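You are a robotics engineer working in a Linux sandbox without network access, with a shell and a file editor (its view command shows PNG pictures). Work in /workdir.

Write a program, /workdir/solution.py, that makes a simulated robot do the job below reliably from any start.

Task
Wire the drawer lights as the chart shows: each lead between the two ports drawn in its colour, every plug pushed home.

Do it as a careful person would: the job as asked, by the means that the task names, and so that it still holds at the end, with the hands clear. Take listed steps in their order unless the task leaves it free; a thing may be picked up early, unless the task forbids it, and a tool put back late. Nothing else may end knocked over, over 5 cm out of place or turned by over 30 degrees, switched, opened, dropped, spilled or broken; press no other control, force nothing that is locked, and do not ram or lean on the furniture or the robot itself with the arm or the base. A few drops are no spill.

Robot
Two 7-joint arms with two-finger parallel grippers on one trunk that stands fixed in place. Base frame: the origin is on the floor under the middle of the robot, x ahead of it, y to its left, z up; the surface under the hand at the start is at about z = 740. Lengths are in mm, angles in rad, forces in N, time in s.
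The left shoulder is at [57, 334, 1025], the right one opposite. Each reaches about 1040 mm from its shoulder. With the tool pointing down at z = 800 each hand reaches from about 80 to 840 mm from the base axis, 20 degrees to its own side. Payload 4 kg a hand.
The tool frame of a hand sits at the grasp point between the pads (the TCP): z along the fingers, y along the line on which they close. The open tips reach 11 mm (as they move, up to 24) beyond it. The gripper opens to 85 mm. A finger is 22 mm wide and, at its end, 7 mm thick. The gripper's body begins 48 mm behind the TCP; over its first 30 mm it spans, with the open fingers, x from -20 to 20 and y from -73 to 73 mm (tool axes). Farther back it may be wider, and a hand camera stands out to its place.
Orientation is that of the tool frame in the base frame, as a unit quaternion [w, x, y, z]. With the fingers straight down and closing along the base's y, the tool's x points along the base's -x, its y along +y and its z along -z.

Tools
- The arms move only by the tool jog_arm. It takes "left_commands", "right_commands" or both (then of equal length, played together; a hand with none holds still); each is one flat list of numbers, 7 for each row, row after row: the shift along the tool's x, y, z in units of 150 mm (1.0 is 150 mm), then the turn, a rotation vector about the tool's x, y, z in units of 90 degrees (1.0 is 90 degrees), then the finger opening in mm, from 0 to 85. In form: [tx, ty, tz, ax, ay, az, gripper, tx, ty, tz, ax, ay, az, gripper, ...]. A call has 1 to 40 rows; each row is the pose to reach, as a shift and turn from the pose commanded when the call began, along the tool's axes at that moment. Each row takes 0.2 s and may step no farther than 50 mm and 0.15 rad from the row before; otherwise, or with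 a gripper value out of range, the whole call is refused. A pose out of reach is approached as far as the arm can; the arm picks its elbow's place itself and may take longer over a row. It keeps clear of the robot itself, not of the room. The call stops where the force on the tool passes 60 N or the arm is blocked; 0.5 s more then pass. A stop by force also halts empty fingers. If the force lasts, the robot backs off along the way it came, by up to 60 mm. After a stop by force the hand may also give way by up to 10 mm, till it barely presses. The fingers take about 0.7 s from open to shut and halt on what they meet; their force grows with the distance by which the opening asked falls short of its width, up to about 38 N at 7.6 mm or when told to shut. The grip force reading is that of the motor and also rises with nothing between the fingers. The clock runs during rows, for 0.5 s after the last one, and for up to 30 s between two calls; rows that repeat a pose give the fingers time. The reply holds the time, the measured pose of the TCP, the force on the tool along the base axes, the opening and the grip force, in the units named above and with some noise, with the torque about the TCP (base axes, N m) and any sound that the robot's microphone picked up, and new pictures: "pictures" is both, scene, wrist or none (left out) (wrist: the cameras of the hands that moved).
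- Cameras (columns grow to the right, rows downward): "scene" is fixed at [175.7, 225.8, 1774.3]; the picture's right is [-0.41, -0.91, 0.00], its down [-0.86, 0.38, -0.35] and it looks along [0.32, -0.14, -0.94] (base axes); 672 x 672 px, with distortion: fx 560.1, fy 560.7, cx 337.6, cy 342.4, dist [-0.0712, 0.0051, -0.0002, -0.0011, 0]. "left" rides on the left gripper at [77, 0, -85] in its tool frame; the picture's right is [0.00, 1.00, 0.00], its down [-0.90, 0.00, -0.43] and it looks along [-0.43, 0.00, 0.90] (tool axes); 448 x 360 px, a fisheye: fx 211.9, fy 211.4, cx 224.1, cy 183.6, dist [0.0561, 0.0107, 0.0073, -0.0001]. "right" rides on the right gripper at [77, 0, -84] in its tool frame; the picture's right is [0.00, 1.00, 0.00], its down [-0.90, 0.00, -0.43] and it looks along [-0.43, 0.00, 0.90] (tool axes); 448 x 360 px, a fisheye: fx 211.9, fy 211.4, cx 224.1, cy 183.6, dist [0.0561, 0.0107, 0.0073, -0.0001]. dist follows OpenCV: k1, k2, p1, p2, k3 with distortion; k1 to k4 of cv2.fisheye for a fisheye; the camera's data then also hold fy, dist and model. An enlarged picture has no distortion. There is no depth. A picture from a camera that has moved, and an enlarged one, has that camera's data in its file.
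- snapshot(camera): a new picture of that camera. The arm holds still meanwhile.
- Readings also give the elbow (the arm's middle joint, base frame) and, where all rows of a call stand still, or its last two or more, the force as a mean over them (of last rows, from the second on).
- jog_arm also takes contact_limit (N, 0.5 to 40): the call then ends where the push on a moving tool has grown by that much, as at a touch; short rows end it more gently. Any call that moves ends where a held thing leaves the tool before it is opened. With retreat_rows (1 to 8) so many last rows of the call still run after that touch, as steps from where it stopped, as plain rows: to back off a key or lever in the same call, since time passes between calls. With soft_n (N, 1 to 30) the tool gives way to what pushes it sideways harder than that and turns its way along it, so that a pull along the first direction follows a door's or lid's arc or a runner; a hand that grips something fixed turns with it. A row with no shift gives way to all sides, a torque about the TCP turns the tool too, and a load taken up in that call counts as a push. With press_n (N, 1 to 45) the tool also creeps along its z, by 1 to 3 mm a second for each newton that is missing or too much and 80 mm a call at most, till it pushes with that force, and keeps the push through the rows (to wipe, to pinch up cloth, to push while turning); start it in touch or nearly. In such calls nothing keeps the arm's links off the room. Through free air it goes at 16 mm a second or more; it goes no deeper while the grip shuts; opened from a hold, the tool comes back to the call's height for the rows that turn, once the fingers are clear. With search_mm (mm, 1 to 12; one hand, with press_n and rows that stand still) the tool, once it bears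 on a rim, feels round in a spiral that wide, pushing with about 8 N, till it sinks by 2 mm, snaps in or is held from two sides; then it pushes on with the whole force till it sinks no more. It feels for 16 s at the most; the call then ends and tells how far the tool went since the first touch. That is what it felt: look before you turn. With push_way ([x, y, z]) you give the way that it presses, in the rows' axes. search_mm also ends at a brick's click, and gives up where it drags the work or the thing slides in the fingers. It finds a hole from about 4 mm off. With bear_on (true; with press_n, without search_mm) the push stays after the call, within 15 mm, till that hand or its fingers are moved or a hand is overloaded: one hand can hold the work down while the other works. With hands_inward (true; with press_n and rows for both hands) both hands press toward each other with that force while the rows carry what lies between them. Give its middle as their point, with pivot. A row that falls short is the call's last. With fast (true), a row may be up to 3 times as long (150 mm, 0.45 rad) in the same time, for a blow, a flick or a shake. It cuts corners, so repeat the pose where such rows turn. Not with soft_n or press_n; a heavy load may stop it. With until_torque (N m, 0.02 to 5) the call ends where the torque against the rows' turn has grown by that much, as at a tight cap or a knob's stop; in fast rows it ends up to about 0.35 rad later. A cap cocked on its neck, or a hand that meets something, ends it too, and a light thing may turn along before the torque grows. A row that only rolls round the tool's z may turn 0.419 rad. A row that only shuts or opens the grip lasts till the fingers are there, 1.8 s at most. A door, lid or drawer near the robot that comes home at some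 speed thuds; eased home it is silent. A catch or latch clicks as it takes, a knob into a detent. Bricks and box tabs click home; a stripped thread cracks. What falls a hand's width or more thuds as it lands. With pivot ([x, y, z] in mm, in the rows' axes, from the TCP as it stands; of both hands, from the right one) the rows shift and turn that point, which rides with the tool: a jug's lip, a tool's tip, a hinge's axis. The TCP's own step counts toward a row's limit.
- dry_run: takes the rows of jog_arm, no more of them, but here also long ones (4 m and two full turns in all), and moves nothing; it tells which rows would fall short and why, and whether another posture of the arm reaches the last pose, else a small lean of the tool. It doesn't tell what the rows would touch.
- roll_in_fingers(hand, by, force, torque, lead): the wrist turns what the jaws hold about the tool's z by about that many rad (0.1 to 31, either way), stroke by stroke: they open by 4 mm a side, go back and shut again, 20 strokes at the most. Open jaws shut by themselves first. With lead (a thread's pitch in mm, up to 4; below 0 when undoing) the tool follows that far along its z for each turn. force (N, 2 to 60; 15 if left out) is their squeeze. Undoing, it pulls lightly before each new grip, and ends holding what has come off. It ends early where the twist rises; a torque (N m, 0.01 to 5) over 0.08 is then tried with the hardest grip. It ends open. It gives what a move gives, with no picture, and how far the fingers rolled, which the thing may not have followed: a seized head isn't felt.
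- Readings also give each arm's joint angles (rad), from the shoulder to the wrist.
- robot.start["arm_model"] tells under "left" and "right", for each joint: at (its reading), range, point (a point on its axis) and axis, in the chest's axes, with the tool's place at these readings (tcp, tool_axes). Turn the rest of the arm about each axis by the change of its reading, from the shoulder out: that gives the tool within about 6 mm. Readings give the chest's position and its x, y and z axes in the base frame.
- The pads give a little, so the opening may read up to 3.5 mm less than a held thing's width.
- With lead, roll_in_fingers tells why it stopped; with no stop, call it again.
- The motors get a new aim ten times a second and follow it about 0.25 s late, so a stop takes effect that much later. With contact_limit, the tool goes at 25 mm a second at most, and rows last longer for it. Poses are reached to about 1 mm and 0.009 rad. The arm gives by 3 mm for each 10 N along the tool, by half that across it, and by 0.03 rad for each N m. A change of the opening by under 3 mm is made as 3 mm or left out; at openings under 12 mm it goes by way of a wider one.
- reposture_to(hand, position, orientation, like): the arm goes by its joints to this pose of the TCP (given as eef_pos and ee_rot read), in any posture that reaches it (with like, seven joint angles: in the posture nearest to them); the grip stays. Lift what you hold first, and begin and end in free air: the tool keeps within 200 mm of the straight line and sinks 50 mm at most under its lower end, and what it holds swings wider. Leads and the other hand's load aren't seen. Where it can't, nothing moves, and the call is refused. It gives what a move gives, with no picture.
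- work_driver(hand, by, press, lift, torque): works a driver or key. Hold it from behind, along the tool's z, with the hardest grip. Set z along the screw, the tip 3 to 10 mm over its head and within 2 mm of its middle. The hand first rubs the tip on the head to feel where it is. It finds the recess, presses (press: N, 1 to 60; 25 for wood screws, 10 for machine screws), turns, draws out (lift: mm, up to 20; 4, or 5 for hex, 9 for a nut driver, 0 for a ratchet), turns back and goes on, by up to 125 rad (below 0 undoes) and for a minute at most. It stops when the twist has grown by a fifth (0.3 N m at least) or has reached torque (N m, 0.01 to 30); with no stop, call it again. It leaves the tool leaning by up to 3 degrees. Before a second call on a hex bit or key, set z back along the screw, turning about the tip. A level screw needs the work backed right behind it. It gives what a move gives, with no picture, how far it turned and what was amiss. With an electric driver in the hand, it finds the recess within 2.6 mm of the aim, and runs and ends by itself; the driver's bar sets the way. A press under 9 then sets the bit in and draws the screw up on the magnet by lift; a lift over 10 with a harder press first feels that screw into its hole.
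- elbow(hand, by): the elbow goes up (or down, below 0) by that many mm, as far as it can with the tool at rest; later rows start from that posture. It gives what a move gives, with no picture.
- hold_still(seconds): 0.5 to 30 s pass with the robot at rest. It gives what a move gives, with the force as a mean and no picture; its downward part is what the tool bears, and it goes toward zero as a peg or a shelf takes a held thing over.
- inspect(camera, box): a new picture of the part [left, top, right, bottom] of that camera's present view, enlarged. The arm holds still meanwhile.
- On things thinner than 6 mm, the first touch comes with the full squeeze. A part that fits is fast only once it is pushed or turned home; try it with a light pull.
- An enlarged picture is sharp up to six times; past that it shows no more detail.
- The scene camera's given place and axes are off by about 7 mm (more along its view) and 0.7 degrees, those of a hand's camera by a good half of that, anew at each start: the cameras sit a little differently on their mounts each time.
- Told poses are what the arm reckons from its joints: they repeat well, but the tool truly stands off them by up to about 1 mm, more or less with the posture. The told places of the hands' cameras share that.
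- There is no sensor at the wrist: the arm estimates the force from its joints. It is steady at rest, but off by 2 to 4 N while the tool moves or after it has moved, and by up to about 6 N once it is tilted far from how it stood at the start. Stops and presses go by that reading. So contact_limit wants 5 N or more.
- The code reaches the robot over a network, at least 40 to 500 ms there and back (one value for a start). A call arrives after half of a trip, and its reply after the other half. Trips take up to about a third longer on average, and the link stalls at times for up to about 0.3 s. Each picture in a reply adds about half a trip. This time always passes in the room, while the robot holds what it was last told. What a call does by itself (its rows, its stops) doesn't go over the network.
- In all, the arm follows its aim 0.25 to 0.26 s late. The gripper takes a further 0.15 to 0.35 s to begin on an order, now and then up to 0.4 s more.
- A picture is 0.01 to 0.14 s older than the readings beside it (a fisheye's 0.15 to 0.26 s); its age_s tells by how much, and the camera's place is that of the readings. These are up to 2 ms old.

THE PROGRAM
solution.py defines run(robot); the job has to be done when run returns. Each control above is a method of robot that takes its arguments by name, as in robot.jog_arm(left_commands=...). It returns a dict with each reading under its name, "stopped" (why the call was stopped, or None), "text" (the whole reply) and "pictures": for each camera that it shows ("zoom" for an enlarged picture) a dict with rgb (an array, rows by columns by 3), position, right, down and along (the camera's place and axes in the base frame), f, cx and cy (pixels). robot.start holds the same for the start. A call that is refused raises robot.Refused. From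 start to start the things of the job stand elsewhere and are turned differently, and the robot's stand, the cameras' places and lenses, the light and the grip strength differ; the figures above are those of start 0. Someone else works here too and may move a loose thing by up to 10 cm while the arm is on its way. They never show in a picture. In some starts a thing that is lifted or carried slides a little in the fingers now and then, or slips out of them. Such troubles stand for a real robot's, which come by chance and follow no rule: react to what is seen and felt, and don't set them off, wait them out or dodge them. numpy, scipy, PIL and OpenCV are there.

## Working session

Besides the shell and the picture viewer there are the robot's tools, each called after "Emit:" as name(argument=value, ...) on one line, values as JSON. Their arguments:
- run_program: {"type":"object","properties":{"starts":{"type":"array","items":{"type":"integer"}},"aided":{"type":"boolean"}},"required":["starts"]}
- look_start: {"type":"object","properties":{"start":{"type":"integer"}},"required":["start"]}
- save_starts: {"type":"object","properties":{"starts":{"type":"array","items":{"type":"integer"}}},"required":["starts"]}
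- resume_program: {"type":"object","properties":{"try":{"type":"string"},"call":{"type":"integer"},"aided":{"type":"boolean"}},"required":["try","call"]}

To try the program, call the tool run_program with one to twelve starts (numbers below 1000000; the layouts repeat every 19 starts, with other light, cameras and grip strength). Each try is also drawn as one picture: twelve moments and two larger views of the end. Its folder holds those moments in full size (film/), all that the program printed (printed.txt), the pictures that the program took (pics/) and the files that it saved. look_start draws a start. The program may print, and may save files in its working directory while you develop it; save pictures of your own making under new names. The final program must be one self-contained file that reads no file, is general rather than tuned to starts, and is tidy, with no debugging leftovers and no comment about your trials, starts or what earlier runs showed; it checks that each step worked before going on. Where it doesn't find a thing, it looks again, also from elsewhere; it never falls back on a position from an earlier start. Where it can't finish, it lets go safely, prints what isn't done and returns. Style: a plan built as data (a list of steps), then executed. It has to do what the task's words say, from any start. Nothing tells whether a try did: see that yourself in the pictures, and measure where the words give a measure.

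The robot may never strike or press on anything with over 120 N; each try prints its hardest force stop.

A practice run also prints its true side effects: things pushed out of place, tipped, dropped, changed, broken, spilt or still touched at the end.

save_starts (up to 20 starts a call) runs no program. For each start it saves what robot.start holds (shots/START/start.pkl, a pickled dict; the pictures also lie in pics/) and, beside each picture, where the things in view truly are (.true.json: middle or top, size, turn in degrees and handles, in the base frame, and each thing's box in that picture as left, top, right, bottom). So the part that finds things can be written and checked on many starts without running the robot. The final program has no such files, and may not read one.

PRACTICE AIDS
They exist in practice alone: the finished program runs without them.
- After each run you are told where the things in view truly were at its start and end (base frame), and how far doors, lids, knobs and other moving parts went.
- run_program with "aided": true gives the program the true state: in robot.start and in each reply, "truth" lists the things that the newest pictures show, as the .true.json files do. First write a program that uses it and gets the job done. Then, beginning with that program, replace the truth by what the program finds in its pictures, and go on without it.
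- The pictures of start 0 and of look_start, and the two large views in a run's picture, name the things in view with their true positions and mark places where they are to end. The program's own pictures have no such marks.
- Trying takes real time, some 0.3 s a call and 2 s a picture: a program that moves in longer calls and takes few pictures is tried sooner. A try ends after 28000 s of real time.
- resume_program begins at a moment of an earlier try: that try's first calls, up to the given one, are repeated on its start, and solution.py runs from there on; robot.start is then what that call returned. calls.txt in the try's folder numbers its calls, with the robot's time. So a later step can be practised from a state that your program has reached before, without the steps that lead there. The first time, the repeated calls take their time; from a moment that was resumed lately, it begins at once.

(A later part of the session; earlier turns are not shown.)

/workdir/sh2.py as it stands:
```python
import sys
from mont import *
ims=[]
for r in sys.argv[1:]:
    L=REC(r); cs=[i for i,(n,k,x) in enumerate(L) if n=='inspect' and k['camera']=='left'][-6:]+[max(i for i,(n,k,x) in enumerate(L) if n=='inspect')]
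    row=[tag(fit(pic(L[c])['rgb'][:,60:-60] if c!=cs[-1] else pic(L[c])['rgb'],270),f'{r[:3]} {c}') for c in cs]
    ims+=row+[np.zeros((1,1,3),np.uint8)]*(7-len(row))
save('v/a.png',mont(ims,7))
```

```bash
cd /workdir; python sh2.py 028_start30 029_start30; grep -h -E 'find|laid' runs/028_start30/dev.txt runs/029_start30/dev.txt | cut -c1-200
```

```text
[4]  find green -412 [(652.0, -463.0, -20, 1.34, 0.0, 0.0), (632.0, -360.0, -10, 1.32, 0.0, 1.0)]
[40]   laid down [477. -85. 769.] 135
[4]  find black -284 [(490.0, -261.0, 100, 1.34, 0.0, 0.0), (611.0, -309.0, 30, 1.2, 0.0, 0.0)]
[40]   laid down [ 622. -162.  768.] 0
```

View /workdir/v/a.png

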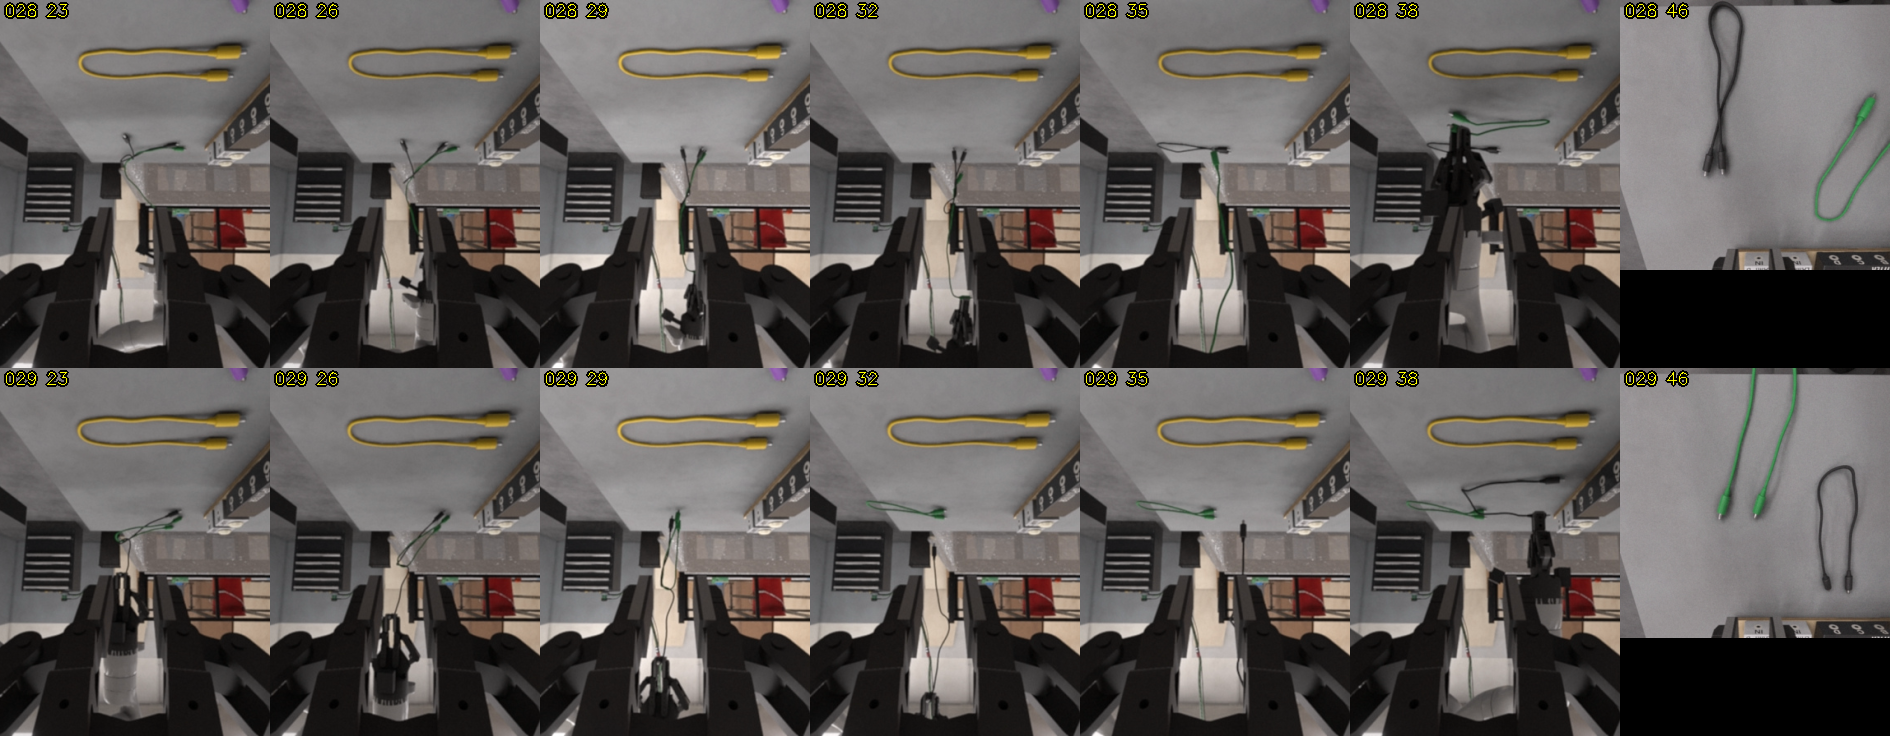

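```bash
cd /workdir; ls; wc -l src/*; cat src/h_job.py
```

```text
base.py
build.sh
calls.py
dev_rec.py
e1.py
e10.py
e2.py
e3.py
e4.py
e5.py
e6.py
e7.py
e8.py
e9.py
ed1.py
ed2.py
ed3.py
ed4.py
ed5.py
ed6.py
ed7.py
lay.py
lib.py
lint.py
mont.py
pics
resume.sh
runs
sh.py
sh2.py
shm.py
shots
solution.py
src
src_015
src_018
src_022
st.py
start0
sub.py
t1.py
t10.py
t11.py
t12.py
t13.py
t14.py
t15.py
t16.py
t2.py
t3.py
t4.py
t5.py
t6.py
t7.py
t8.py
t9.py
tr.py
v
x1.py
x2.py
x3.py
x4.py
x5.py
x6.py
x7.py
  136 src/a_head.py
  182 src/b_arm.py
  204 src/c_ports.py
   76 src/d_colour.py
  193 src/e_plugs.py
  247 src/f_hand.py
  206 src/g_moves.py
  372 src/h_job.py
 1616 total

# ---------------------------------------------------------------- the scene

class Scene:
    """The arms and what they have seen."""

    def __init__(self, robot):
        self.left, self.right = self.arms = [Arm(robot, "left"), Arm(robot, "right")]
        self.Refused = robot.Refused
        self.rail = None
        self.holes = {}           # arm name: the ports that this arm's camera saw
        self.order = []           # the leads, in the order in which they are wired
        self.loose = []           # the loose plugs, as last seen
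        self.cables = {colour: np.zeros((0, 3)) for colour in COLOURS}    # points that each lead covers
        self.earlier = dict(self.cables)                                  # the same, before a lead went to its port
        self.snags = Counter()    # how often each lead was held back
        self.failures = []        # plugs and places on cables that could not be taken
        self.doubtful = set()     # ports at which a push was broken off
        self.in_hand = None       # the colour of the lead that was taken last

    def use(self, arm):
        """Get the other arm out of the way."""
        for other in self.arms:
            if other is not arm:
                other.park()
        return arm

    def arm_for(self, along):
        return self.use(self.left if along > 0.0 else self.right)

    def ready_arms(self):
        for arm in self.arms:
            arm.travel(arm.home)
        for arm in self.arms:
            arm.take_working_posture()

    def clear_hands(self):
        for arm in self.arms:
            arm.park()

    def calibrate(self, arm, stride):
        """Find the ports with this arm's camera, and the table's height with its fingertips."""
        sightings = survey_rail(self.use(arm), stride)
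        self.rail = rail = Rail(calibrate(arm, *sightings))
        flat = self.look_over(arm.side * 150.0)
        covered = cv2.GaussianBlur(np.max(list(flat.shares.values()), axis=0), (0, 0), 15.0)
        cost = (covered + (rail.before(flat.points) < 45.0) + ~flat.seen
                + 1e-4 * np.linalg.norm(flat.points - rail.place(60.0, arm.side * 150.0, 0.0), axis=-1))
        spot = Pose(flat.points[np.unravel_index(cost.argmin(), cost.shape)], rail.yaw)
        arm.travel(spot.at_height(rail.table + FINGERTIP + 18.0), grip=0.0)
        if arm.feel_along([spot.at_height(rail.table + FINGERTIP - 10.0)], 6.0, step=1.5):
            raise Trouble("the table was not felt")
        table = arm.pose.at[2] - FINGERTIP
        arm.move(spot.at_height(table + 120.0), grip=NARROW)
        print(arm.name, 'table seen', self.rail.table.round(1), 'felt', table.round(1), arm.mount.round(2))  # dev
        if abs(table - rail.table) > 5.0:
            raise Trouble("the fingers met something other than the table")
        self.holes[arm.name] = calibrate(arm, *sightings, table + PORT_HEIGHT)
        print(arm.name, 'mount', arm.mount.round(2), np.array(sorted(self.holes[arm.name], key=lambda p: -p[1])).round(1).T)  # dev

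    def read_chart(self):
        """Join the ports that the two cameras saw and give each the colour that the chart shows."""
        seen = []
        for name, hole in sorted(((name, hole) for name, holes in self.holes.items() for hole in holes),
                                 key=lambda sighting: -sighting[1][1]):
            if not seen or any(np.linalg.norm(hole - other) > 10.0 for other in seen[-1].values()):
                seen.append({})
            seen[-1][name] = hole
        holes = [np.mean(list(places.values()), axis=0) for places in seen]
        self.rail = rail = Rail(holes)
        middle = (rail.along(holes[0]) + rail.along(holes[-1])) / 2.0
        for shift, distance in ((0, 450), (-90, 430), (90, 430), (0, 520), (-170, 480), (170, 480)):
            arm = self.arm_for(middle + shift - 120.0)
            chart = rail.place(-200.0, middle + shift, 130.0)
            arm.travel(arm.facing(chart, distance, Pose(None, rail.yaw, 35.0), dip=-8.0), grip=85.0)
            order = chart_order(arm.zoom_ahead(-120, -154, 120, 86))
            print('chart', len(holes), order)  # dev
            if len(order) == len(holes):
                rail.ports = [Port(*port) for port in zip(holes, order, seen)]
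                return
        raise Trouble(f"no chart with {len(holes)} ports was found")

    def plugs_on(self, flat, colour, least):
        """The plugs of a colour that a map shows on the table, each with its score."""
        wired = [flat.seeming_place(anchor - 20.0 * self.rail.inward) for anchor in self.rail.anchors_of(colour)]
        return [(plug, score) for plug, score in find_plugs(flat, colour, least)
                if flat.shows(plug.at) and self.rail.before(plug.at) > 20.0
                and all(np.linalg.norm(plug.at - place) > 25.0 for place in wired)]

    def look_over(self, along, before=125.0):
        """Map the table from above and bring what is known of the leads up to date."""
        arm, rail = self.arm_for(along), self.rail
        pose = Pose(rail.place(before, along, 245.0), rail.yaw)
        while arm.overreach(pose):
            pose = pose.shifted(10.0 * unit((arm.home.at + [60.0, 0.0, 0.0] - pose.at) * [1.0, 1.0, 0.0]))
        arm.travel(pose, grip=NARROW)
        view = arm.zoom_ahead(-110, -184, 110, 36)
        flat = TableMap(view, rail, rail.place(175.0, along, BARREL_RADIUS), rail.yaw, 190, 200)
        self.loose = [plug for plug in self.loose if not flat.shows(plug.at)]
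        for colour, known in self.cables.items():
            self.loose += [plug for plug, _ in self.plugs_on(flat, colour, 1.05)]
            covered = flat.points[::2, ::2][flat.shares[colour][::2, ::2] > 0.5]
            self.cables[colour] = np.vstack([known[~flat.holds(known)], covered])
        return flat

    def stations(self, shift=0.0):
        """Places along the rail from which the whole table is seen."""
        first, last = (self.rail.along(self.rail.ports[n].at) for n in (0, -1))
        return np.clip(np.linspace(first - 20.0, last + 20.0, 4) + shift, last - 100.0, first + 60.0)

    def map_leads(self):
        """See where the leads lie, and order them so that the fewest must be moved from under others."""
        rail = self.rail
        for along in self.stations():
            self.look_over(along)
        colours = list(dict.fromkeys(port.colour for port in rail.ports))
        middle = rail.along(rail.origin)

        @functools.cache
        def removal(colour, earlier):
            return max((1.0 - 0.001 * abs(rail.along(plug.at) - middle) for plug in self.loose
                        if plug.colour == colour and rail.covered(plug.at, earlier)), default=0.0)

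        self.order = min(itertools.permutations(colours),
                         key=lambda order: sum(removal(c, frozenset(order[:k])) for k, c in enumerate(order)))
        print('loose', [(p.colour, *p.at[:2].round().tolist(), round(p.yaw)) for p in self.loose], self.order)  # dev

    def expect(self, colour, points):
        """Note that a lead has been moved, and about where a loose plug of it now lies."""
        self.loose = [plug for plug in self.loose if plug.colour != colour]
        self.loose += [Plug(colour, np.array([*point[:2], self.rail.table]), self.rail.inward) for point in points]
        self.cables[colour] = np.zeros((0, 3))

    def contact(self, colour, other):
        return count_near(self.cables[colour], self.cables[other], 6.0)

    def in_the_way(self, colour):
        """The loose leads whose plugs would end up under this one, or that were dragged along and touch it."""
        def dragged(other):
            return len(self.cables[other]) - count_near(self.cables[other], self.earlier[other], 20.0) > 200

        loose = [other for other in self.order if other != colour and not self.rail.anchors_of(other)]
        return ([other for other in loose if self.rail.anchors_of(colour) and dragged(other)
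                 and self.contact(other, colour) > 10]
                + [plug.colour for plug in self.loose if plug.colour in loose and self.rail.covered(plug.at, [colour])])

    def failed_at(self, plug):
        return sum(other.colour == plug.colour and np.linalg.norm(other.at - plug.at) < 20.0
                   for other in self.failures)

    def find(self, colour):
        """The loose plugs of a colour and a map that shows them.  They are looked for where they should be,
        then everywhere, from other places and less strictly.  If none shows, the best map of the cable is given."""
        rail, fullest = self.rail, None
        known = [rail.along(plug.at) for plug in self.loose if plug.colour == colour]
        tied = [rail.along(anchor) for anchor in rail.anchors_of(colour)]
        expected = np.mean(known or tied or [0.0])
        for shift, before, least in ((0.0, 125.0, 1.05), (90.0, 70.0, 0.85), (-90.0, 170.0, 0.85)):
            places = sorted(self.stations(shift), key=lambda along: abs(along - expected))
            for along in [expected + shift / 3.0] + [a for a in places if not tied or abs(a - tied[0]) < 400.0]:
                flat = self.look_over(along, before)
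                found = self.plugs_on(flat, colour, 0.85)
                print(' find', colour, round(along), [(*p.at[:2].round().tolist(), round(p.yaw), round(s, 2), *np.round(flat.clutter(p)).tolist()) for p, s in found])  # dev
                if found and found[0][1] > least:
                    return [plug for plug, score in found[:3] if score > found[0][1] - 0.25], flat
                fullest = max(fullest or flat, flat, key=lambda flat: flat.shares[colour].sum())
        return [], fullest


# ---------------------------------------------------------------- the steps

HOME_GAP = 1.8            # a plug that seems to stand out farther than this is not home
PATIENCE = 2              # a lead that is held back so often will not come free by pulling


def look_at_port(scene, number):
    """How far the plug stands out of this port, seen from above it; None if no plug is seen there."""
    rail, port = scene.rail, scene.rail.ports[number]
    arm = scene.arm_for(rail.along(port.at))
    for aside in (0.0, 45.0 * arm.side):
        above = port.place_for(arm) - 70.0 * rail.inward + aside * rail.leftward + 160.0 * UP
        poses = [Pose(None, rail.yaw, pitch).putting(arm.camera_at, above) for pitch in (5.0, 15.0, 25.0)]
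        arm.travel(min(poses, key=arm.overreach), grip=NARROW)
        gap = gap_at_port(arm, port.colour, port.place_for(arm), rail)
        if gap is not None:
            return gap
    return None


def reach_into_port(scene, number, gap=0.0):
    rail, port = scene.rail, scene.rail.ports[number]
    arm = scene.arm_for(rail.along(port.at))
    lean = pose_at_port(arm, USUAL_TIP, 0.0, port.at, rail)
    scene.in_hand = port.colour
    return take_in_port(arm, port.colour, port.place_for(arm), gap, lean.roll if lean else -24.0 * arm.side, rail)


def check_port(scene, number):
    """See that a wired port holds its plug all the way home.  In doubt feel for it and push again."""
    rail, port = scene.rail, scene.rail.ports[number]
    if number not in rail.wired:
        raise Trouble("it has no plug yet")
    for pushes in range(3):
        gap = look_at_port(scene, number)
        if (pushes > 0 if gap is None else gap < HOME_GAP):
            return
        push = reach_into_port(scene, number, gap or 0.0)
        if not grips_barrel(push.arm):
            rail.wired.discard(number)
            push.let_go()
            raise Trouble(f"the {port.colour} plug has come out")
        push.drive()
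        push.let_go()
    raise Trouble(f"the {port.colour} plug does not go home")


def set_free(scene, colour):
    """Free a lead that is caught: pull its own plug, or else one of the wired lead that it touches most."""
    rail = scene.rail
    contacts = {number: scene.contact(colour, rail.ports[number].colour) for number in rail.wired}
    print(' set free', colour, contacts)  # dev
    if any(contacts.values()):
        number = max(contacts, key=contacts.get)
        push = reach_into_port(scene, number)
        rail.wired.discard(number)
        scene.doubtful.add(number)
        push.go_to(-30.0, 2.0)
        print('  pulled', push.depth, push.arm.reading('contact_force'), push.arm.reading('opening'), push.arm.heard)  # dev
        recover(scene)


def put_down(scene, arm):
    lay_down(arm, scene.rail)
    scene.expect(scene.in_hand, [arm.aim.at])
    scene.look_over(scene.rail.along(arm.aim.at))


def carry(scene, arm, way):
    """Take what the fingers hold along a way.  If it is held back, bring it back and put it down."""
    start, colour = arm.aim, scene.in_hand
    free = arm.feel_along(way, SNAG)
    print('  carried', free, arm.pose.at.round(), arm.reading('contact_force'), arm.reading('opening'))  # dev
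    if arm.reading("opening") < EMPTY:
        raise Trouble(f"the {colour} lead has slipped out of the fingers")
    if not free:
        scene.snags[colour] += 1
        arm.feel_along([arm.leaning(start.at_height(arm.aim.at[2]))], SNAG)
        put_down(scene, arm)
        raise Trouble(f"the {colour} lead is caught")


def move_lead(scene, colour, wiring):
    """Take a lead and plug it in, if that is wanted and can be done; else put it aside.  Tells which it was."""
    if scene.snags[colour] >= PATIENCE:
        scene.snags[colour] = 0
        set_free(scene, colour)
    move = Planner(scene, colour).choose(wiring)
    rail, arm = scene.rail, move.grasp.arm
    print(' take', colour, 'cable' * move.by_cable, move.target.at.round(), arm.name, np.round(move.grasp[1:]), 'port', move.number, 'cost', round(move.cost), 'clock', arm.reply['clock'], [(*p.at.round().tolist(), *np.round(p[1:]).tolist()) for p in move.way[1:]])  # dev
    scene.in_hand = colour
    scene.failures.append(move.target)
    held = (pinch_cable if move.by_cable else pick)(move.grasp, move.target, rail)
    carry(scene, arm, move.way)
    if move.number is None:
        put_down(scene, arm)
        return False
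    scene.expect(colour, [] if rail.anchors_of(colour) else [move.way[-2].at - HANG * rail.inward])
    port = rail.ports[move.number].place_for(arm)
    scene.doubtful.add(move.number)
    insert(move.grasp, held, port, rail)
    scene.doubtful.discard(move.number)
    scene.failures, scene.snags[colour] = [], 0
    rail.wired.add(move.number)
    gap = gap_at_port(arm, colour, port, rail)
    if gap is None or gap > HOME_GAP:
        check_port(scene, move.number)
    return True


def clear_span(scene, colour):
    """Move the loose leads away that this one would trap."""
    for moves in itertools.count():
        scene.look_over(np.mean(scene.rail.span_of(colour)))
        others = scene.in_the_way(colour)
        if not others:
            return
        if moves == 3:
            raise Trouble("leads are still in the way")
        move_lead(scene, others[0], wiring=False)


def plug_in(scene, colour, count):
    """Go on with a lead until so many of its plugs are home."""
    rail = scene.rail
    for number in scene.doubtful.intersection(rail.numbers_of(colour)):
        if look_at_port(scene, number) is not None:
            rail.wired.add(number)
            check_port(scene, number)
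        scene.doubtful.discard(number)
    while len(rail.anchors_of(colour)) < count:
        scene.earlier = dict(scene.cables)
        if not move_lead(scene, colour, wiring=True):
            raise Trouble("the lead had to be moved to a better place first")


def recover(scene):
    """Lay down whatever is held and lift the hands off the work."""
    for arm in scene.arms:
        if scene.in_hand and arm.grip == 0.0 and arm.reading("opening") > EMPTY:
            ways = Planner(scene, scene.in_hand).ways_aside(arm, arm.pose)
            carry(scene, arm, min(ways, key=lambda option: option[0])[1])
            put_down(scene, arm)
        elif arm.aim.at[2] < TABLE_Z + 115.0:
            rise_clear(arm)


# ---------------------------------------------------------------- the plan

Step = namedtuple("Step", "what action arguments tries")


def survey_plan(scene, attempt):
    stride = 110.0 - 25.0 * attempt
    return [Step("finding the ports with the left hand", Scene.calibrate, (scene.left, stride), 3),
            Step("finding the ports with the right hand", Scene.calibrate, (scene.right, stride), 3),
            Step("reading the chart", Scene.read_chart, (), 1),
            Step("finding the leads", Scene.map_leads, (), 2)]


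def wiring_plan(scene):
    plan = []
    for colour in scene.order:
        if len(scene.rail.anchors_of(colour)) < 2:
            plan += [Step(f"making room for the {colour} lead", clear_span, (colour,), 7),
                     Step(f"the first {colour} plug", plug_in, (colour, 1), 10),
                     Step(f"freeing the {colour} lead of others", clear_span, (colour,), 7),
                     Step(f"the second {colour} plug", plug_in, (colour, 2), 10)]
    return plan + [Step(f"port {number + 1} from the left ({port.colour})", check_port, (number,), 2)
                   for number, port in enumerate(scene.rail.ports)]


def execute(scene, plan, skip_failed=False):
    """Run the steps in order, each until it works or its tries are used up.  Returns those not done."""
    undone = []
    for step in plan:
        print('STEP', step.what)  # dev
        for _ in range(step.tries * (skip_failed or not undone)):
            try:
                step.action(scene, *step.arguments)
                break
            except (Trouble, scene.Refused) as trouble:
                print(f"{step.what}: {trouble}")
                with contextlib.suppress(Trouble, scene.Refused):
                    recover(scene)
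        else:
            undone.append(step.what)
    return undone


def run(robot):
    scene = Scene(robot)
    execute(scene, [Step("readying the arms", Scene.ready_arms, (), 2)])
    for attempt in range(3):
        undone = execute(scene, survey_plan(scene, attempt))
        if not undone:
            break
    for _ in range(0 if undone else 3):
        undone = execute(scene, wiring_plan(scene), skip_failed=True)
        if not undone:
            break
    undone += execute(scene, [Step("clearing the hands", Scene.clear_hands, (), 3)])
    print("Not done: " + "; ".join(undone) if undone else "All leads are wired.")
```

```bash
cd /workdir; cat src/g_moves.py src/f_hand.py
```

```text
# ---------------------------------------------------------------- choosing a move

LEASH = 290.0             # a plug may lie this far from the port in which its lead is plugged
OUT_OF_REACH = 430.0      # so far from that port, nothing can stay hooked into the lead
HANG = 70.0               # the free plug of a hoisted lead hangs this far behind the held one
# A lead that is let down comes to lie in a U.  Points of it: ahead of and beside the held plug, and their weight.
U_SHAPE = np.array([(0, 0, 1.5), (0, 55, 1.5), (-70, 0, 0.4), (-70, 55, 0.4), (-140, 0, 0.3), (-140, 50, 0.3),
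                    (-200, 25, 0.3)])
USUAL_TIP = np.array([-PIN_TIP - GRIP_BACK, 0.0, FINGERTIP - 4.0])    # of a held plug, in the frame of the tool

# A move takes a plug, or a place on its cable, along a way: to the port of that number, or else to a clear place.
Move = namedtuple("Move", "cost target by_cable grasp way number")


def pose_at_port(arm, tip, pitch, port, rail):
    """The most upright pose in which the arm puts that point of its tool into the port, or None."""
    poses = (Pose(None, rail.yaw, pitch, -arm.side * roll).putting(tip, port + PIN * rail.inward)
             for roll in (0.0, 8.0, 16.0, 24.0))
    return next((pose for pose in poses if not arm.overreach(pose)), None)


class Planner:
    """Finds the moves for one lead.  A lead that is loose at both ends is hoisted clear of the others
    and let down from above, so that it always comes to lie on top and never hooks into them."""

    def __init__(self, scene, colour):
        self.scene, self.rail, self.colour = scene, scene.rail, colour
        self.anchors = self.rail.anchors_of(colour)
        self.covers = [other for other in scene.order if other != colour
                       and (self.rail.anchors_of(other) or scene.order.index(other) < scene.order.index(colour))]
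        others = [points for name, points in scene.cables.items() if name != colour]
        others += [np.tile(plug.at, (100, 1)) for plug in scene.loose if plug.colour != colour]
        counts = np.histogram2d(*self.cells(np.vstack(others)), bins=(np.arange(120), np.arange(400)))[0]
        self.crowd = 2.0 * ndimage.gaussian_filter(counts, 4.0)    # about 1 on a single cable

    def cells(self, points):
        return np.array([self.rail.before(points) + 100.0, self.rail.along(points) + 1000.0]) / 5.0

    def crowding(self, points):
        return 10.0 * ndimage.map_coordinates(self.crowd, self.cells(points) - 0.5, order=1)

    def plug_cost(self, points):
        """How bad these places are for a plug that is to be taken again."""
        rail = self.rail
        failed = sum(np.linalg.norm(points - plug.at, axis=-1) < 50.0 for plug in self.scene.failures)
        return (40.0 * rail.covered(points, self.covers) + 12.0 * rail.covered(points, self.covers, 30.0)
                + rail.outside(points, 55.0) + 8.0 * failed)

    def takers(self, numbers):
        """The arms that reach one of these ports."""
        return [arm for arm in self.scene.arms
                if any(pose_at_port(arm, USUAL_TIP, 0.0, self.rail.ports[n].at, self.rail) for n in numbers)]

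    def reach_cost(self, arms, spot):
        pose = Pose(spot).at_height(self.rail.table + FINGERTIP)
        return min((0.5 * arm.overreach(pose) for arm in arms), default=0.0)

    def high(self, arm, pose, height=HOIST):
        return arm.leaning(pose.at_height(self.rail.table + height))

    def hoist(self, arm, pose):
        """The way up from a pose, till the lead hangs clear of the table and of the rail."""
        rail = self.rail
        drawn = pose.shifted(-max(0.0, 130.0 - rail.before(pose.at)) * rail.inward)
        return [pose.at_height(max(pose.at[2], rail.table + CARRY)), self.high(arm, drawn)]

    def landings(self, arm, number):
        """Poses from which to let a lead down on its way to a port, so that its other plug lands on bare table
        toward the second port.  Gives the best with a wide and with a narrow landing, each with its cost."""
        rail, port = self.rail, self.rail.ports[number].at
        second, = (n for n in rail.numbers_of(self.colour) if n != number)
        takers, way = self.takers([second]), np.sign(number - second)
        for asides in (range(130, 241, 15), range(40, 130, 15)):
            options = []
            for before, aside in itertools.product(range(130, 281, 15), asides):
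                spot = rail.place(before, rail.along(port) + way * aside, BARREL_RADIUS)
                over = self.high(arm, Pose(spot + HANG * rail.inward, rail.yaw))
                if 210.0 < np.hypot(before, aside) < LEASH:
                    options.append((self.crowding(spot[None])[0] + self.plug_cost(spot) + 0.06 * abs(aside - 170.0)
                                    + 0.15 * np.hypot(over.pitch, over.roll) + arm.overreach(over)
                                    + self.reach_cost(takers, spot), over))
            yield min(options, key=lambda option: option[0])

    def berths(self, arm, side, turns):
        """Poses in which to lay a hoisted lead down where it is in no other's way: the best for each turn, with its
        cost.  Side tells whether its other plug lies to the left."""
        rail = self.rail
        spots, takers = rail.grid(80, 290), self.takers(rail.numbers_of(self.colour))
        reach = np.array([self.reach_cost(takers, spot) + 2.0 * self.reach_cost([arm], spot)
                          + 0.5 * arm.overreach(self.high(arm, Pose(spot))) for spot in spots])
        for anchors in map(rail.anchors_of, self.scene.order):
            if len(anchors) == 1:
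                reach += 0.4 * np.maximum(OUT_OF_REACH - np.linalg.norm(spots - anchors[0], axis=1), 0.0)
        for turn in turns:
            yaw = rail.yaw + turn
            lead = spots[:, None] + U_SHAPE[:, :2] @ np.array([heading(yaw), side * heading(yaw + 90.0)])
            cost = (reach + self.crowding(lead) @ U_SHAPE[:, 2] + self.plug_cost(lead[:, :2]).sum(axis=1)
                    + rail.outside(lead, 15.0).sum(axis=1) + 0.1 * abs(turn)
                    + 0.02 * np.abs(rail.along(spots) - np.mean(rail.span_of(self.colour))))
            yield cost.min(), Pose(spots[cost.argmin()], yaw)

    def clear_spot(self, arm):
        """A place on bare table for the free plug of a lead that is plugged in, and its cost."""
        rail, spots = self.rail, self.rail.grid(110, 280)
        free = [n for n in rail.numbers_of(self.colour) if n not in rail.wired]
        way, takers = np.sign(np.mean(rail.span_of(self.colour)) - rail.along(self.anchors[0])), self.takers(free)
        cost = (self.crowding(spots) + self.plug_cost(spots)
                + 0.5 * np.maximum(np.linalg.norm(spots - self.anchors[0], axis=1) - LEASH + 25.0, 0.0)
                + 0.08 * np.abs(way * rail.along(spots - self.anchors[0]) - 150.0)
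                + [self.reach_cost(takers, spot) + self.reach_cost([arm], spot) for spot in spots])
        return cost.min(), Pose(spots[cost.argmin()], rail.yaw + 60.0 * way)

    def ways_aside(self, arm, start, side=0.0, turns=(0.0, 45.0, -45.0)):
        """Ways from a pose to a clear place for what is held there, each with its cost."""
        rail = self.rail
        if self.anchors:
            back = start.shifted(-max(0.0, 70.0 - rail.before(start.at)) * rail.inward)
            cost, spot = self.clear_spot(arm)
            yield cost, [back] + [pose.at_height(rail.table + CARRY) for pose in (back, spot)]
            return
        for cost, berth in self.berths(arm, side, turns):
            yield cost, [*self.hoist(arm, start), self.high(arm, berth), berth.at_height(rail.table + LIFT)]

    def grasps(self, target, turns=(0.0, 360.0, -360.0), pitches=(0.0, 6.0, 12.0, -6.0, -12.0)):
        """The grasps that reach something on the table, each with its cost and pose."""
        for arm, pitch, turn in itertools.product(self.scene.arms, pitches, turns):
            grasp = Grasp(arm, target.yaw + turn, pitch, 0.0)
            low = grasp_pose(target, grasp, self.rail.table)
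            if abs(grasp.yaw) < 215.0 and not arm.overreach(low) and arm.overreach(low.shifted(100.0 * UP)) < 15.0:
                twist = max(abs(grasp.yaw) - 70.0, 0.0)
                yield 0.8 * abs(pitch) + 0.1 * twist - 0.005 * arm.side * low.at[1], grasp, low

    def side_of(self, plug):
        """1 if the rest of its lead lies to the left of a plug, else -1."""
        others = [other.at for other in self.scene.loose
                  if other.colour == self.colour and 15.0 < np.linalg.norm(other.at - plug.at) < 120.0]
        rest = np.vstack([plug.at, *(others or [self.scene.cables[self.colour]])]) - plug.at
        return 1.0 if np.mean(rest[np.linalg.norm(rest, axis=1) < 200.0] @ heading(plug.yaw + 90.0)) > 0.0 else -1.0

    def wirings(self, plug):
        """The moves that take a plug to a free port of its colour, if possible without crossing its lead."""
        rail, numbers = self.rail, self.rail.numbers_of(self.colour)
        landings = functools.cache(lambda arm, number: list(self.landings(arm, number)))
        for number, (cost, grasp, low) in itertools.product(set(numbers) - rail.wired, self.grasps(plug)):
            arm = grasp.arm
            end = pose_at_port(arm, plug.into(low).tip, grasp.pitch, rail.ports[number].at, rail)
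            if end is None:
                continue
            cost += 0.3 * abs(end.roll) - 0.005 * arm.side * end.at[1]
            grasp = grasp._replace(roll=end.roll)
            arrival = end.shifted(-35.0 * rail.inward).at_height(rail.table + CARRY)
            if self.anchors:
                yield Move(cost, plug, False, grasp, [low.at_height(rail.table + CARRY), arrival], number)
                continue
            cost += 60.0 * ((self.side_of(plug) > 0.0) == (number == numbers[0]))
            for extra, over in landings(arm, number):
                way = [*self.hoist(arm, low), over, self.high(arm, over, LANDING), arrival]
                yield Move(cost + extra, plug, False, grasp, way, number)

    def removals(self, plug):
        """The moves that take a plug to a clear place."""
        for arm in self.scene.arms:
            for cost, grasp, low in [option for option in self.grasps(plug) if option[1].arm is arm][:2]:
                for extra, way in self.ways_aside(arm, low, self.side_of(plug), np.arange(-135.0, 136.0, 45.0)):
                    yield Move(cost + extra, plug, False, grasp, way, None)

    def pinches(self, flat, plugs):
        """The moves that draw the lead by its cable to a clear place.  The cable is taken near a free end."""
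        rail = self.rail
        tails = [plug.at + TAIL_END * plug.axis for plug in plugs]

        def hindrance(hold):
            ahead, aside = flat.near(hold)
            under = (np.abs(ahead + GRIP_BACK) < 13.0) & (aside < 18.0)
            others = sum(share[under & ((aside > 5.0) | (colour != self.colour))].sum()
                         for colour, share in flat.shares.items())
            return (0.3 * others + 0.3 * min((np.linalg.norm(hold.at - tail) for tail in tails), default=0.0)
                    + sum(0.5 * max(150.0 - np.linalg.norm(hold.at - anchor), 0.0) for anchor in self.anchors)
                    + 30.0 * self.scene.failed_at(hold) + 200.0 * rail.cramps(hold.at, hold.yaw))

        for hold in sorted(flat.cable_places(self.colour), key=hindrance)[:3]:
            for cost, grasp, low in self.grasps(hold, (0.0, 180.0, -180.0, -360.0), (0.0, 12.0, -12.0)):
                for extra, way in self.ways_aside(grasp.arm, low, turns=[0.0]):
                    way = [pose._replace(yaw=low.yaw) for pose in way]
                    yield Move(hindrance(hold) + cost + extra, hold, True, grasp, way, None)

    def choose(self, wiring):
        """The best move that an arm can make: to a port if that is wanted, else to a clear place by
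        the plug, else by the cable."""
        scene, rail = self.scene, self.rail
        plugs, flat = scene.find(self.colour)
        doubts = [(plug, 25.0 * scene.failed_at(plug) + 40.0 * min(over, 20.0) / 20.0 + 0.1 * min(beside, 200.0))
                  for plug, (over, beside) in zip(plugs, map(flat.clutter, plugs))
                  if scene.failed_at(plug) < 2 and not rail.cramps(plug.at - GRIP_BACK * plug.axis, plug.yaw)]

        def by_plug(moves):
            return (move._replace(cost=move.cost + doubt) for plug, doubt in doubts for move in moves(plug))

        for moves in [by_plug(self.wirings)] * wiring + [by_plug(self.removals), self.pinches(flat, plugs)]:
            for move in sorted(moves, key=lambda move: move.cost)[:12]:
                arm = scene.use(move.grasp.arm)
                down = move.way[-1].at_height(rail.table + PORT_HEIGHT + FINGERTIP)
                if arm.can_reach(*arm.route(grasp_pose(move.target, move.grasp, rail.table)), *move.way, down):
                    return move
        raise Trouble(f"the {self.colour} lead cannot be taken")

# ---------------------------------------------------------------- handling one plug

FINGERTIP = 24.0          # how far the nearly shut fingers reach beyond the TCP
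FINGERTIPS = np.array([0.0, 0.0, FINGERTIP])
NARROW = 20.0             # the opening with which the fingers go round a plug
EMPTY = 0.7               # shut fingers that read less than this hold nothing
GRIP_BACK = 3.0           # the fingers take the barrel this far behind its middle
LIFT = 80.0               # heights of the TCP over the table: at which a picked plug is measured,
CARRY = 130.0             # at which it passes over the wired leads,
LANDING = 320.0           # at which the other plug of its lead stands on the table,
HOIST = 450.0             # and at which the whole lead hangs clear
SNAG = 12.0               # a pull that shows that a lead is caught
PIN = PIN_TIP - BARREL
GIVE = 0.55               # mm by which the arm gives for each N of a push
PUSHES = ((14.0, -5.0), (20.0, 1.2), (27.0, 1.5), (34.0, 3.0), (42.0, 3.0))    # force, least depth of the pin for it
AIMS = ((0, 1), (0, 2.8), (0, -0.8), (0, -2.6), (0, 4.6), (1.5, 1), (-1.5, 1))    # left of and over the hole

Grasp = namedtuple("Grasp", "arm yaw pitch roll")    # roll: the lean that the hand needs at the port


def grasp_pose(plug, grasp, table, clearance=1.3):
    """The pose that takes a plug from above, the fingertips this far over the table."""
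    pose = Pose(None, grasp.yaw + wrap(2.0 * (plug.yaw - grasp.yaw)) / 2.0, grasp.pitch)
    corner = 11.0 * np.sin(np.radians(abs(grasp.pitch)))
    tip_z = max(table + clearance + corner, plug.at[2] - 6.0)
    spot = plug.at - GRIP_BACK * heading(plug.yaw)
    return pose.putting(FINGERTIPS, np.array([spot[0], spot[1], tip_z]))


def measure_loose(grasp, guess, rail):
    """Look at a loose plug from above, from two places.  Returns it and a map of its surroundings."""
    arm = grasp.arm
    above = grasp_pose(guess, grasp, rail.table).shifted(100.0 * UP)
    sides = [above.shifted(way * heading(guess.yaw + 90.0)) for way in (55.0, -55.0)]
    arm.travel(min(sides, key=lambda pose: arm.overreach(pose) + 0.01 * abs(pose.at[1] - arm.shoulder[1] / 2.0)),
               grip=NARROW)
    first = arm.look_at(guess.at, 62.0)
    flat = TableMap(first, rail, guess.at, guess.yaw, 70, 70)
    found = [plug for plug, _ in find_plugs(flat, guess.colour, 0.8)
             if np.linalg.norm(plug.at - guess.at) < 25.0 and abs(wrap(plug.yaw - guess.yaw)) < 35.0]
    if not found:
        raise Trouble(f"no {guess.colour} plug lies where it was seen")
    plug = min(found, key=lambda plug: np.linalg.norm(plug.at - guess.at))
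    plug, quality = fit_plug(plug, [first], [0.02, 0.02, 20.0, 0.02, 10.0])
    print('  first', plug.at.round(1), round(plug.yaw, 1), round(quality, 2), 'guess', guess.at.round(), round(guess.yaw))  # dev
    if quality < 0.4:
        raise Trouble(f"the {guess.colour} plug does not lie as it seemed")
    arm.move(grasp_pose(plug, grasp, rail.table).shifted(52.0 * UP))
    second = arm.look_at(plug.at, 36.0)
    plug, quality = fit_plug(plug, [first, second], [0.02, 0.02, 0.1, 0.02, 0.2])
    print('  plug', plug.at.round(1), round(plug.yaw, 1), round(rise_of(plug.axis), 1), round(quality, 2), np.round(flat.clutter(plug)), 'over table', round(plug.at[2] - rail.table - BARREL_RADIUS, 1))  # dev
    if plug.at[2] - rail.table - BARREL_RADIUS < 2.2 and abs(rise_of(plug.axis)) < 3.5:
        resting = Plug(plug.colour, np.array([*plug.at[:2], rail.table + BARREL_RADIUS]), heading(plug.yaw))
        plug, quality = fit_plug(resting, [second], [0.02, 0.02, 1000.0, 0.02, 1000.0])
    if quality < 0.45 or not -2.0 < plug.at[2] - rail.table - BARREL_RADIUS < 35.0:
        raise Trouble(f"the {guess.colour} plug could not be measured")
    return plug, TableMap(first, rail, plug.at, plug.yaw, 70, 70)


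def landing_place(flat, plug, rail):
    """How far ahead of their grip the fingers should come down, to comb a cable off the barrel."""
    ahead, aside = flat.near(plug)
    cables = flat.cables_round(plug)

    def cost(shift):
        under = np.abs(ahead + GRIP_BACK - shift) < 13.0
        cramped = rail.cramps(plug.at + (shift + 12.0 * (shift < 0.0) - GRIP_BACK) * plug.axis, plug.yaw)
        return (3.0 * cables[under & (aside < 10.0)].sum() + cables[under & (aside < 19.0)].sum()
                + 0.5 * abs(shift) + 30.0 * (shift < 0.0) + 1000.0 * cramped)

    return min(np.arange(-45.0, 40.0, 3.0), key=cost)


def pick(grasp, guess, rail):
    """Take a plug from the table and lift it.  Returns the plug in the frame of the tool."""
    arm = grasp.arm
    plug, flat = measure_loose(grasp, guess, rail)
    over, beside = flat.clutter(plug)
    pose = grasp_pose(plug, grasp, rail.table, 1.3 if beside < 12.0 else 4.3)
    forward = heading(plug.yaw)
    shift = landing_place(flat, plug, rail) if over > 8.0 or beside > 150.0 else 0.0
    print('  grasp z', pose.at[2].round(1), 'shift', shift)  # dev
    landing = pose.shifted(shift * forward)
    arm.settle(landing.shifted(44.0 * UP), FINGERTIPS)
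    arm.move(landing.shifted(16.0 * UP), step=5.0, contact_limit=9.0)
    arm.move(landing, step=3.0, contact_limit=9.0)
    if shift:
        arm.move(*([pose.shifted(12.0 * forward)] if shift < 0.0 else []), pose, step=4.0, contact_limit=9.0)
    held = plug.into(arm.pose)
    opening = arm.set_grip(0.0)
    print('  opening', opening, 'held', held.at.round(1), held.axis.round(3), (arm.pose.at - pose.at).round(1))  # dev
    if not grips_barrel(arm):
        arm.set_grip(NARROW + 4.0)
        raise Trouble(f"the fingers shut to {opening:.0f} mm, not on the {plug.colour} plug alone")
    held = Plug(plug.colour, held.at * [1.0, 0.0, 1.0], unit(held.axis * [1.0, 0.0, 1.0]))
    back = pose.shifted(2.0 * UP - (15.0 if over > 8.0 or rail.before(plug.tip) < 45.0 else 0.0) * forward)
    arm.move(back, back.at_height(rail.table + LIFT), step=5.0, contact_limit=SNAG)
    return measure_held(arm, held, arm.look_at(held.out_of(arm.pose).at, 36.0))


def grips_barrel(arm):
    return abs(arm.reading("opening") - 2.0 * BARREL_RADIUS) < 1.8


def pinch_cable(grasp, hold, rail):
    """Take a cable where it runs over the table.  Seen along its length, its height does not matter."""
    arm = grasp.arm
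    arm.travel(grasp_pose(hold, grasp, rail.table).shifted(70.0 * UP), grip=NARROW - 2.0)
    flat = TableMap(arm.look_at(hold.at, 45.0), rail, hold.at, hold.yaw, 20, 20)
    across = np.arange(-20.0, 21.0)
    covered = ndimage.uniform_filter1d(flat.shares[hold.colour][12:29].mean(axis=0), 3) - 0.01 * np.abs(across)
    if covered.max() < 0.25:
        raise Trouble(f"no {hold.colour} cable runs where it was seen")
    hold = hold._replace(at=hold.at + across[covered.argmax()] * heading(hold.yaw + 90.0))
    pose = grasp_pose(hold, grasp, rail.table, 0.8)
    arm.move(pose.shifted(50.0 * UP), pose.shifted(16.0 * UP), step=5.0, contact_limit=9.0)
    arm.feel_along([pose, pose], 9.0, step=3.0)
    print('  pinch', hold.at.round(), round(hold.yaw), across[covered.argmax()], (arm.pose.at - pose.at).round(1))  # dev
    if arm.set_grip(0.0) < EMPTY:
        raise Trouble(f"the fingers missed the {hold.colour} cable")
    print('  opening', arm.reading('opening'))  # dev


def measure_held(arm, held, view):
    """The plug in the frame of the tool, as this picture shows it."""
    plug, quality = fit_plug(held.out_of(arm.pose), [view], [0.3, 0.3, 4.0, 2.0, 10.0], flanks=False)
    now = plug.into(arm.pose)
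    print('  in hand', now.at.round(1), now.axis.round(3), 'tip', now.tip.round(1), round(quality, 2), arm.reading('opening'))  # dev
    if not grips_barrel(arm):
        raise Trouble(f"the {held.colour} plug has slipped out of the fingers")
    if quality < 0.3 or np.linalg.norm((now.tip - held.tip)[[0, 2]]) > 3.0:
        raise Trouble(f"the {held.colour} plug has shifted in the fingers")
    return now


def level_pose(held, yaw, roll):
    """The orientation in which the held plug lies level and points along yaw."""
    return Pose(None, yaw, float(np.degrees(np.arcsin(held.axis[2]))), roll)


def aim_at_port(arm, held, port, pose, rail):
    """Hold the plug before the port and look at both.  Returns the plug and the port as seen."""
    arm.move(pose.putting(held.tip, port - 12.0 * rail.inward), step=5.0, contact_limit=SNAG)
    view = arm.look_at(port - 25.0 * rail.inward, 42.0)
    held = measure_held(arm, held, view)
    grey = cv2.GaussianBlur(view.rgb.astype(np.float32).mean(axis=2), (0, 0), 0.8)
    hole = hole_middle(view, grey, port, rail.inward)
    print('  hole off', (hole - port).round(2), port_likeness(view, grey, hole[None], rail.inward).round(2))  # dev
    return held, hole if np.linalg.norm(hole - port) < 2.5 else port


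class Push:
    """A held plug that is pushed straight at a hole.  The arm's own give sets the force."""

    def __init__(self, arm, held, hole, pose, rail):
        self.arm, self.held, self.hole, self.pose, self.inward = arm, held, hole, pose, rail.inward
        arm.heard = ""

    @property
    def tip(self):
        return self.held.out_of(self.arm.pose).tip

    @property
    def depth(self):
        return (self.tip - self.hole) @ self.inward

    @property
    def snapped(self):
        return "snap" in self.arm.heard

    def pose_at(self, depth):
        return self.pose.putting(self.held.tip, self.hole + depth * self.inward)

    def go_to(self, depth, step):
        goal = self.pose_at(depth)
        self.arm.jog(self.arm.rows_through([goal], step) + [goal])

    def drive(self):
        """Push ever harder, as long as the pin is in its hole, till the plug snaps home.  Tells whether it did."""
        for force, least in PUSHES:
            if not self.snapped and self.depth > least:
                self.go_to(max(self.depth, 1.5) + GIVE * force, 2.0)
                print('  push', force, 'tip', (self.tip - self.hole).round(1), self.arm.reading('contact_force'), np.round(self.arm.pose[1:], 1), self.arm.heard, self.arm.reply['clock'])  # dev
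        return self.snapped

    def let_go(self):
        """Take the force off the plug, open the fingers and rise."""
        arm = self.arm
        self.go_to(self.depth, 4.0)
        print('  eased', (self.tip - self.hole).round(1), arm.reading('contact_force'))  # dev
        arm.set_grip(NARROW + 2.0)
        arm.move(arm.aim.shifted(-50.0 * arm.aim.axes[:, 2]), step=10.0, contact_limit=SNAG)


def insert(grasp, held, port, rail):
    """Bring the held plug down before its port, push it home and let it go.  The pin slides in best
    from a little above the hole's middle; if it sticks on the rim, it is aimed anew."""
    arm = grasp.arm
    for left, up in AIMS:
        held, hole = aim_at_port(arm, held, port, level_pose(held, rail.yaw, grasp.roll), rail)
        push = Push(arm, held, hole + left * rail.leftward + up * UP, level_pose(held, rail.yaw, grasp.roll), rail)
        arm.settle(push.pose_at(-3.0), held.tip, step=4.0, contact_limit=SNAG)
        if push.drive():
            return push.let_go()
        push.go_to(-6.0, 3.0)
    raise Trouble(f"the {held.colour} plug did not go into its port")


def gap_at_port(arm, colour, port, rail):
    """How far a picture shows the plug to stand out of its port; None if it shows no such plug."""
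    home = Plug(colour, port - BARREL * rail.inward, rail.inward)
    view = arm.look_at(home.at, 36.0)
    fits = [fit_plug(home._replace(at=home.at - out * rail.inward), [view], [0.02, 0.5, 30.0, 5.0, 30.0])
            for out in (0.0, 4.0)]
    plug, quality = max(fits, key=lambda fit: fit[1])
    print('  home?', colour, (plug.at - home.at).round(1), round(quality, 2))  # dev
    return (home.at - plug.at) @ rail.inward if quality > 0.45 else None


def take_in_port(arm, colour, port, gap, roll, rail):
    """Shut the fingers where a plug stands in its port, ready to push or to pull it."""
    held = Plug(colour, np.array([-GRIP_BACK - 2.0, 0.0, FINGERTIP - 8.0]), np.array([-1.0, 0.0, 0.0]))
    push = Push(arm, held, port, Pose(None, rail.yaw, 0.0, roll), rail)
    pose = push.pose_at(PIN - gap)
    arm.travel(pose.shifted(-50.0 * pose.axes[:, 2]), grip=NARROW + 2.0)
    arm.move(pose, step=4.0, contact_limit=9.0)
    arm.set_grip(0.0)
    return push


def rise_clear(arm):
    """Open the fingers and lift them off the work.  Where a cable clings to them, open wide and give way to it."""
    for opening in (NARROW + 4.0, 85.0, 40.0, 85.0):
        arm.set_grip(opening)
        if arm.feel_along([arm.aim.at_height(TABLE_Z + 240.0)], 9.0):
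            return
        pull = np.array(arm.reading("contact_force")) * [1.0, 1.0, 0.0]
        arm.feel_along([arm.aim.shifted(25.0 * unit(pull + 0.5 * heading(0.0)))], 9.0)


def lay_down(arm, rail):
    """Lower what the fingers hold to the table and let it go."""
    arm.feel_along([Pose(arm.aim.at, arm.aim.yaw).at_height(rail.table + FINGERTIP + 16.0)], 9.0)
    arm.feel_along([arm.aim.at_height(rail.table + FINGERTIP + 4.0)], 6.0, step=4.0)
    print('  laid down', arm.pose.at.round(), round(arm.pose.yaw))  # dev
    rise_clear(arm)
```

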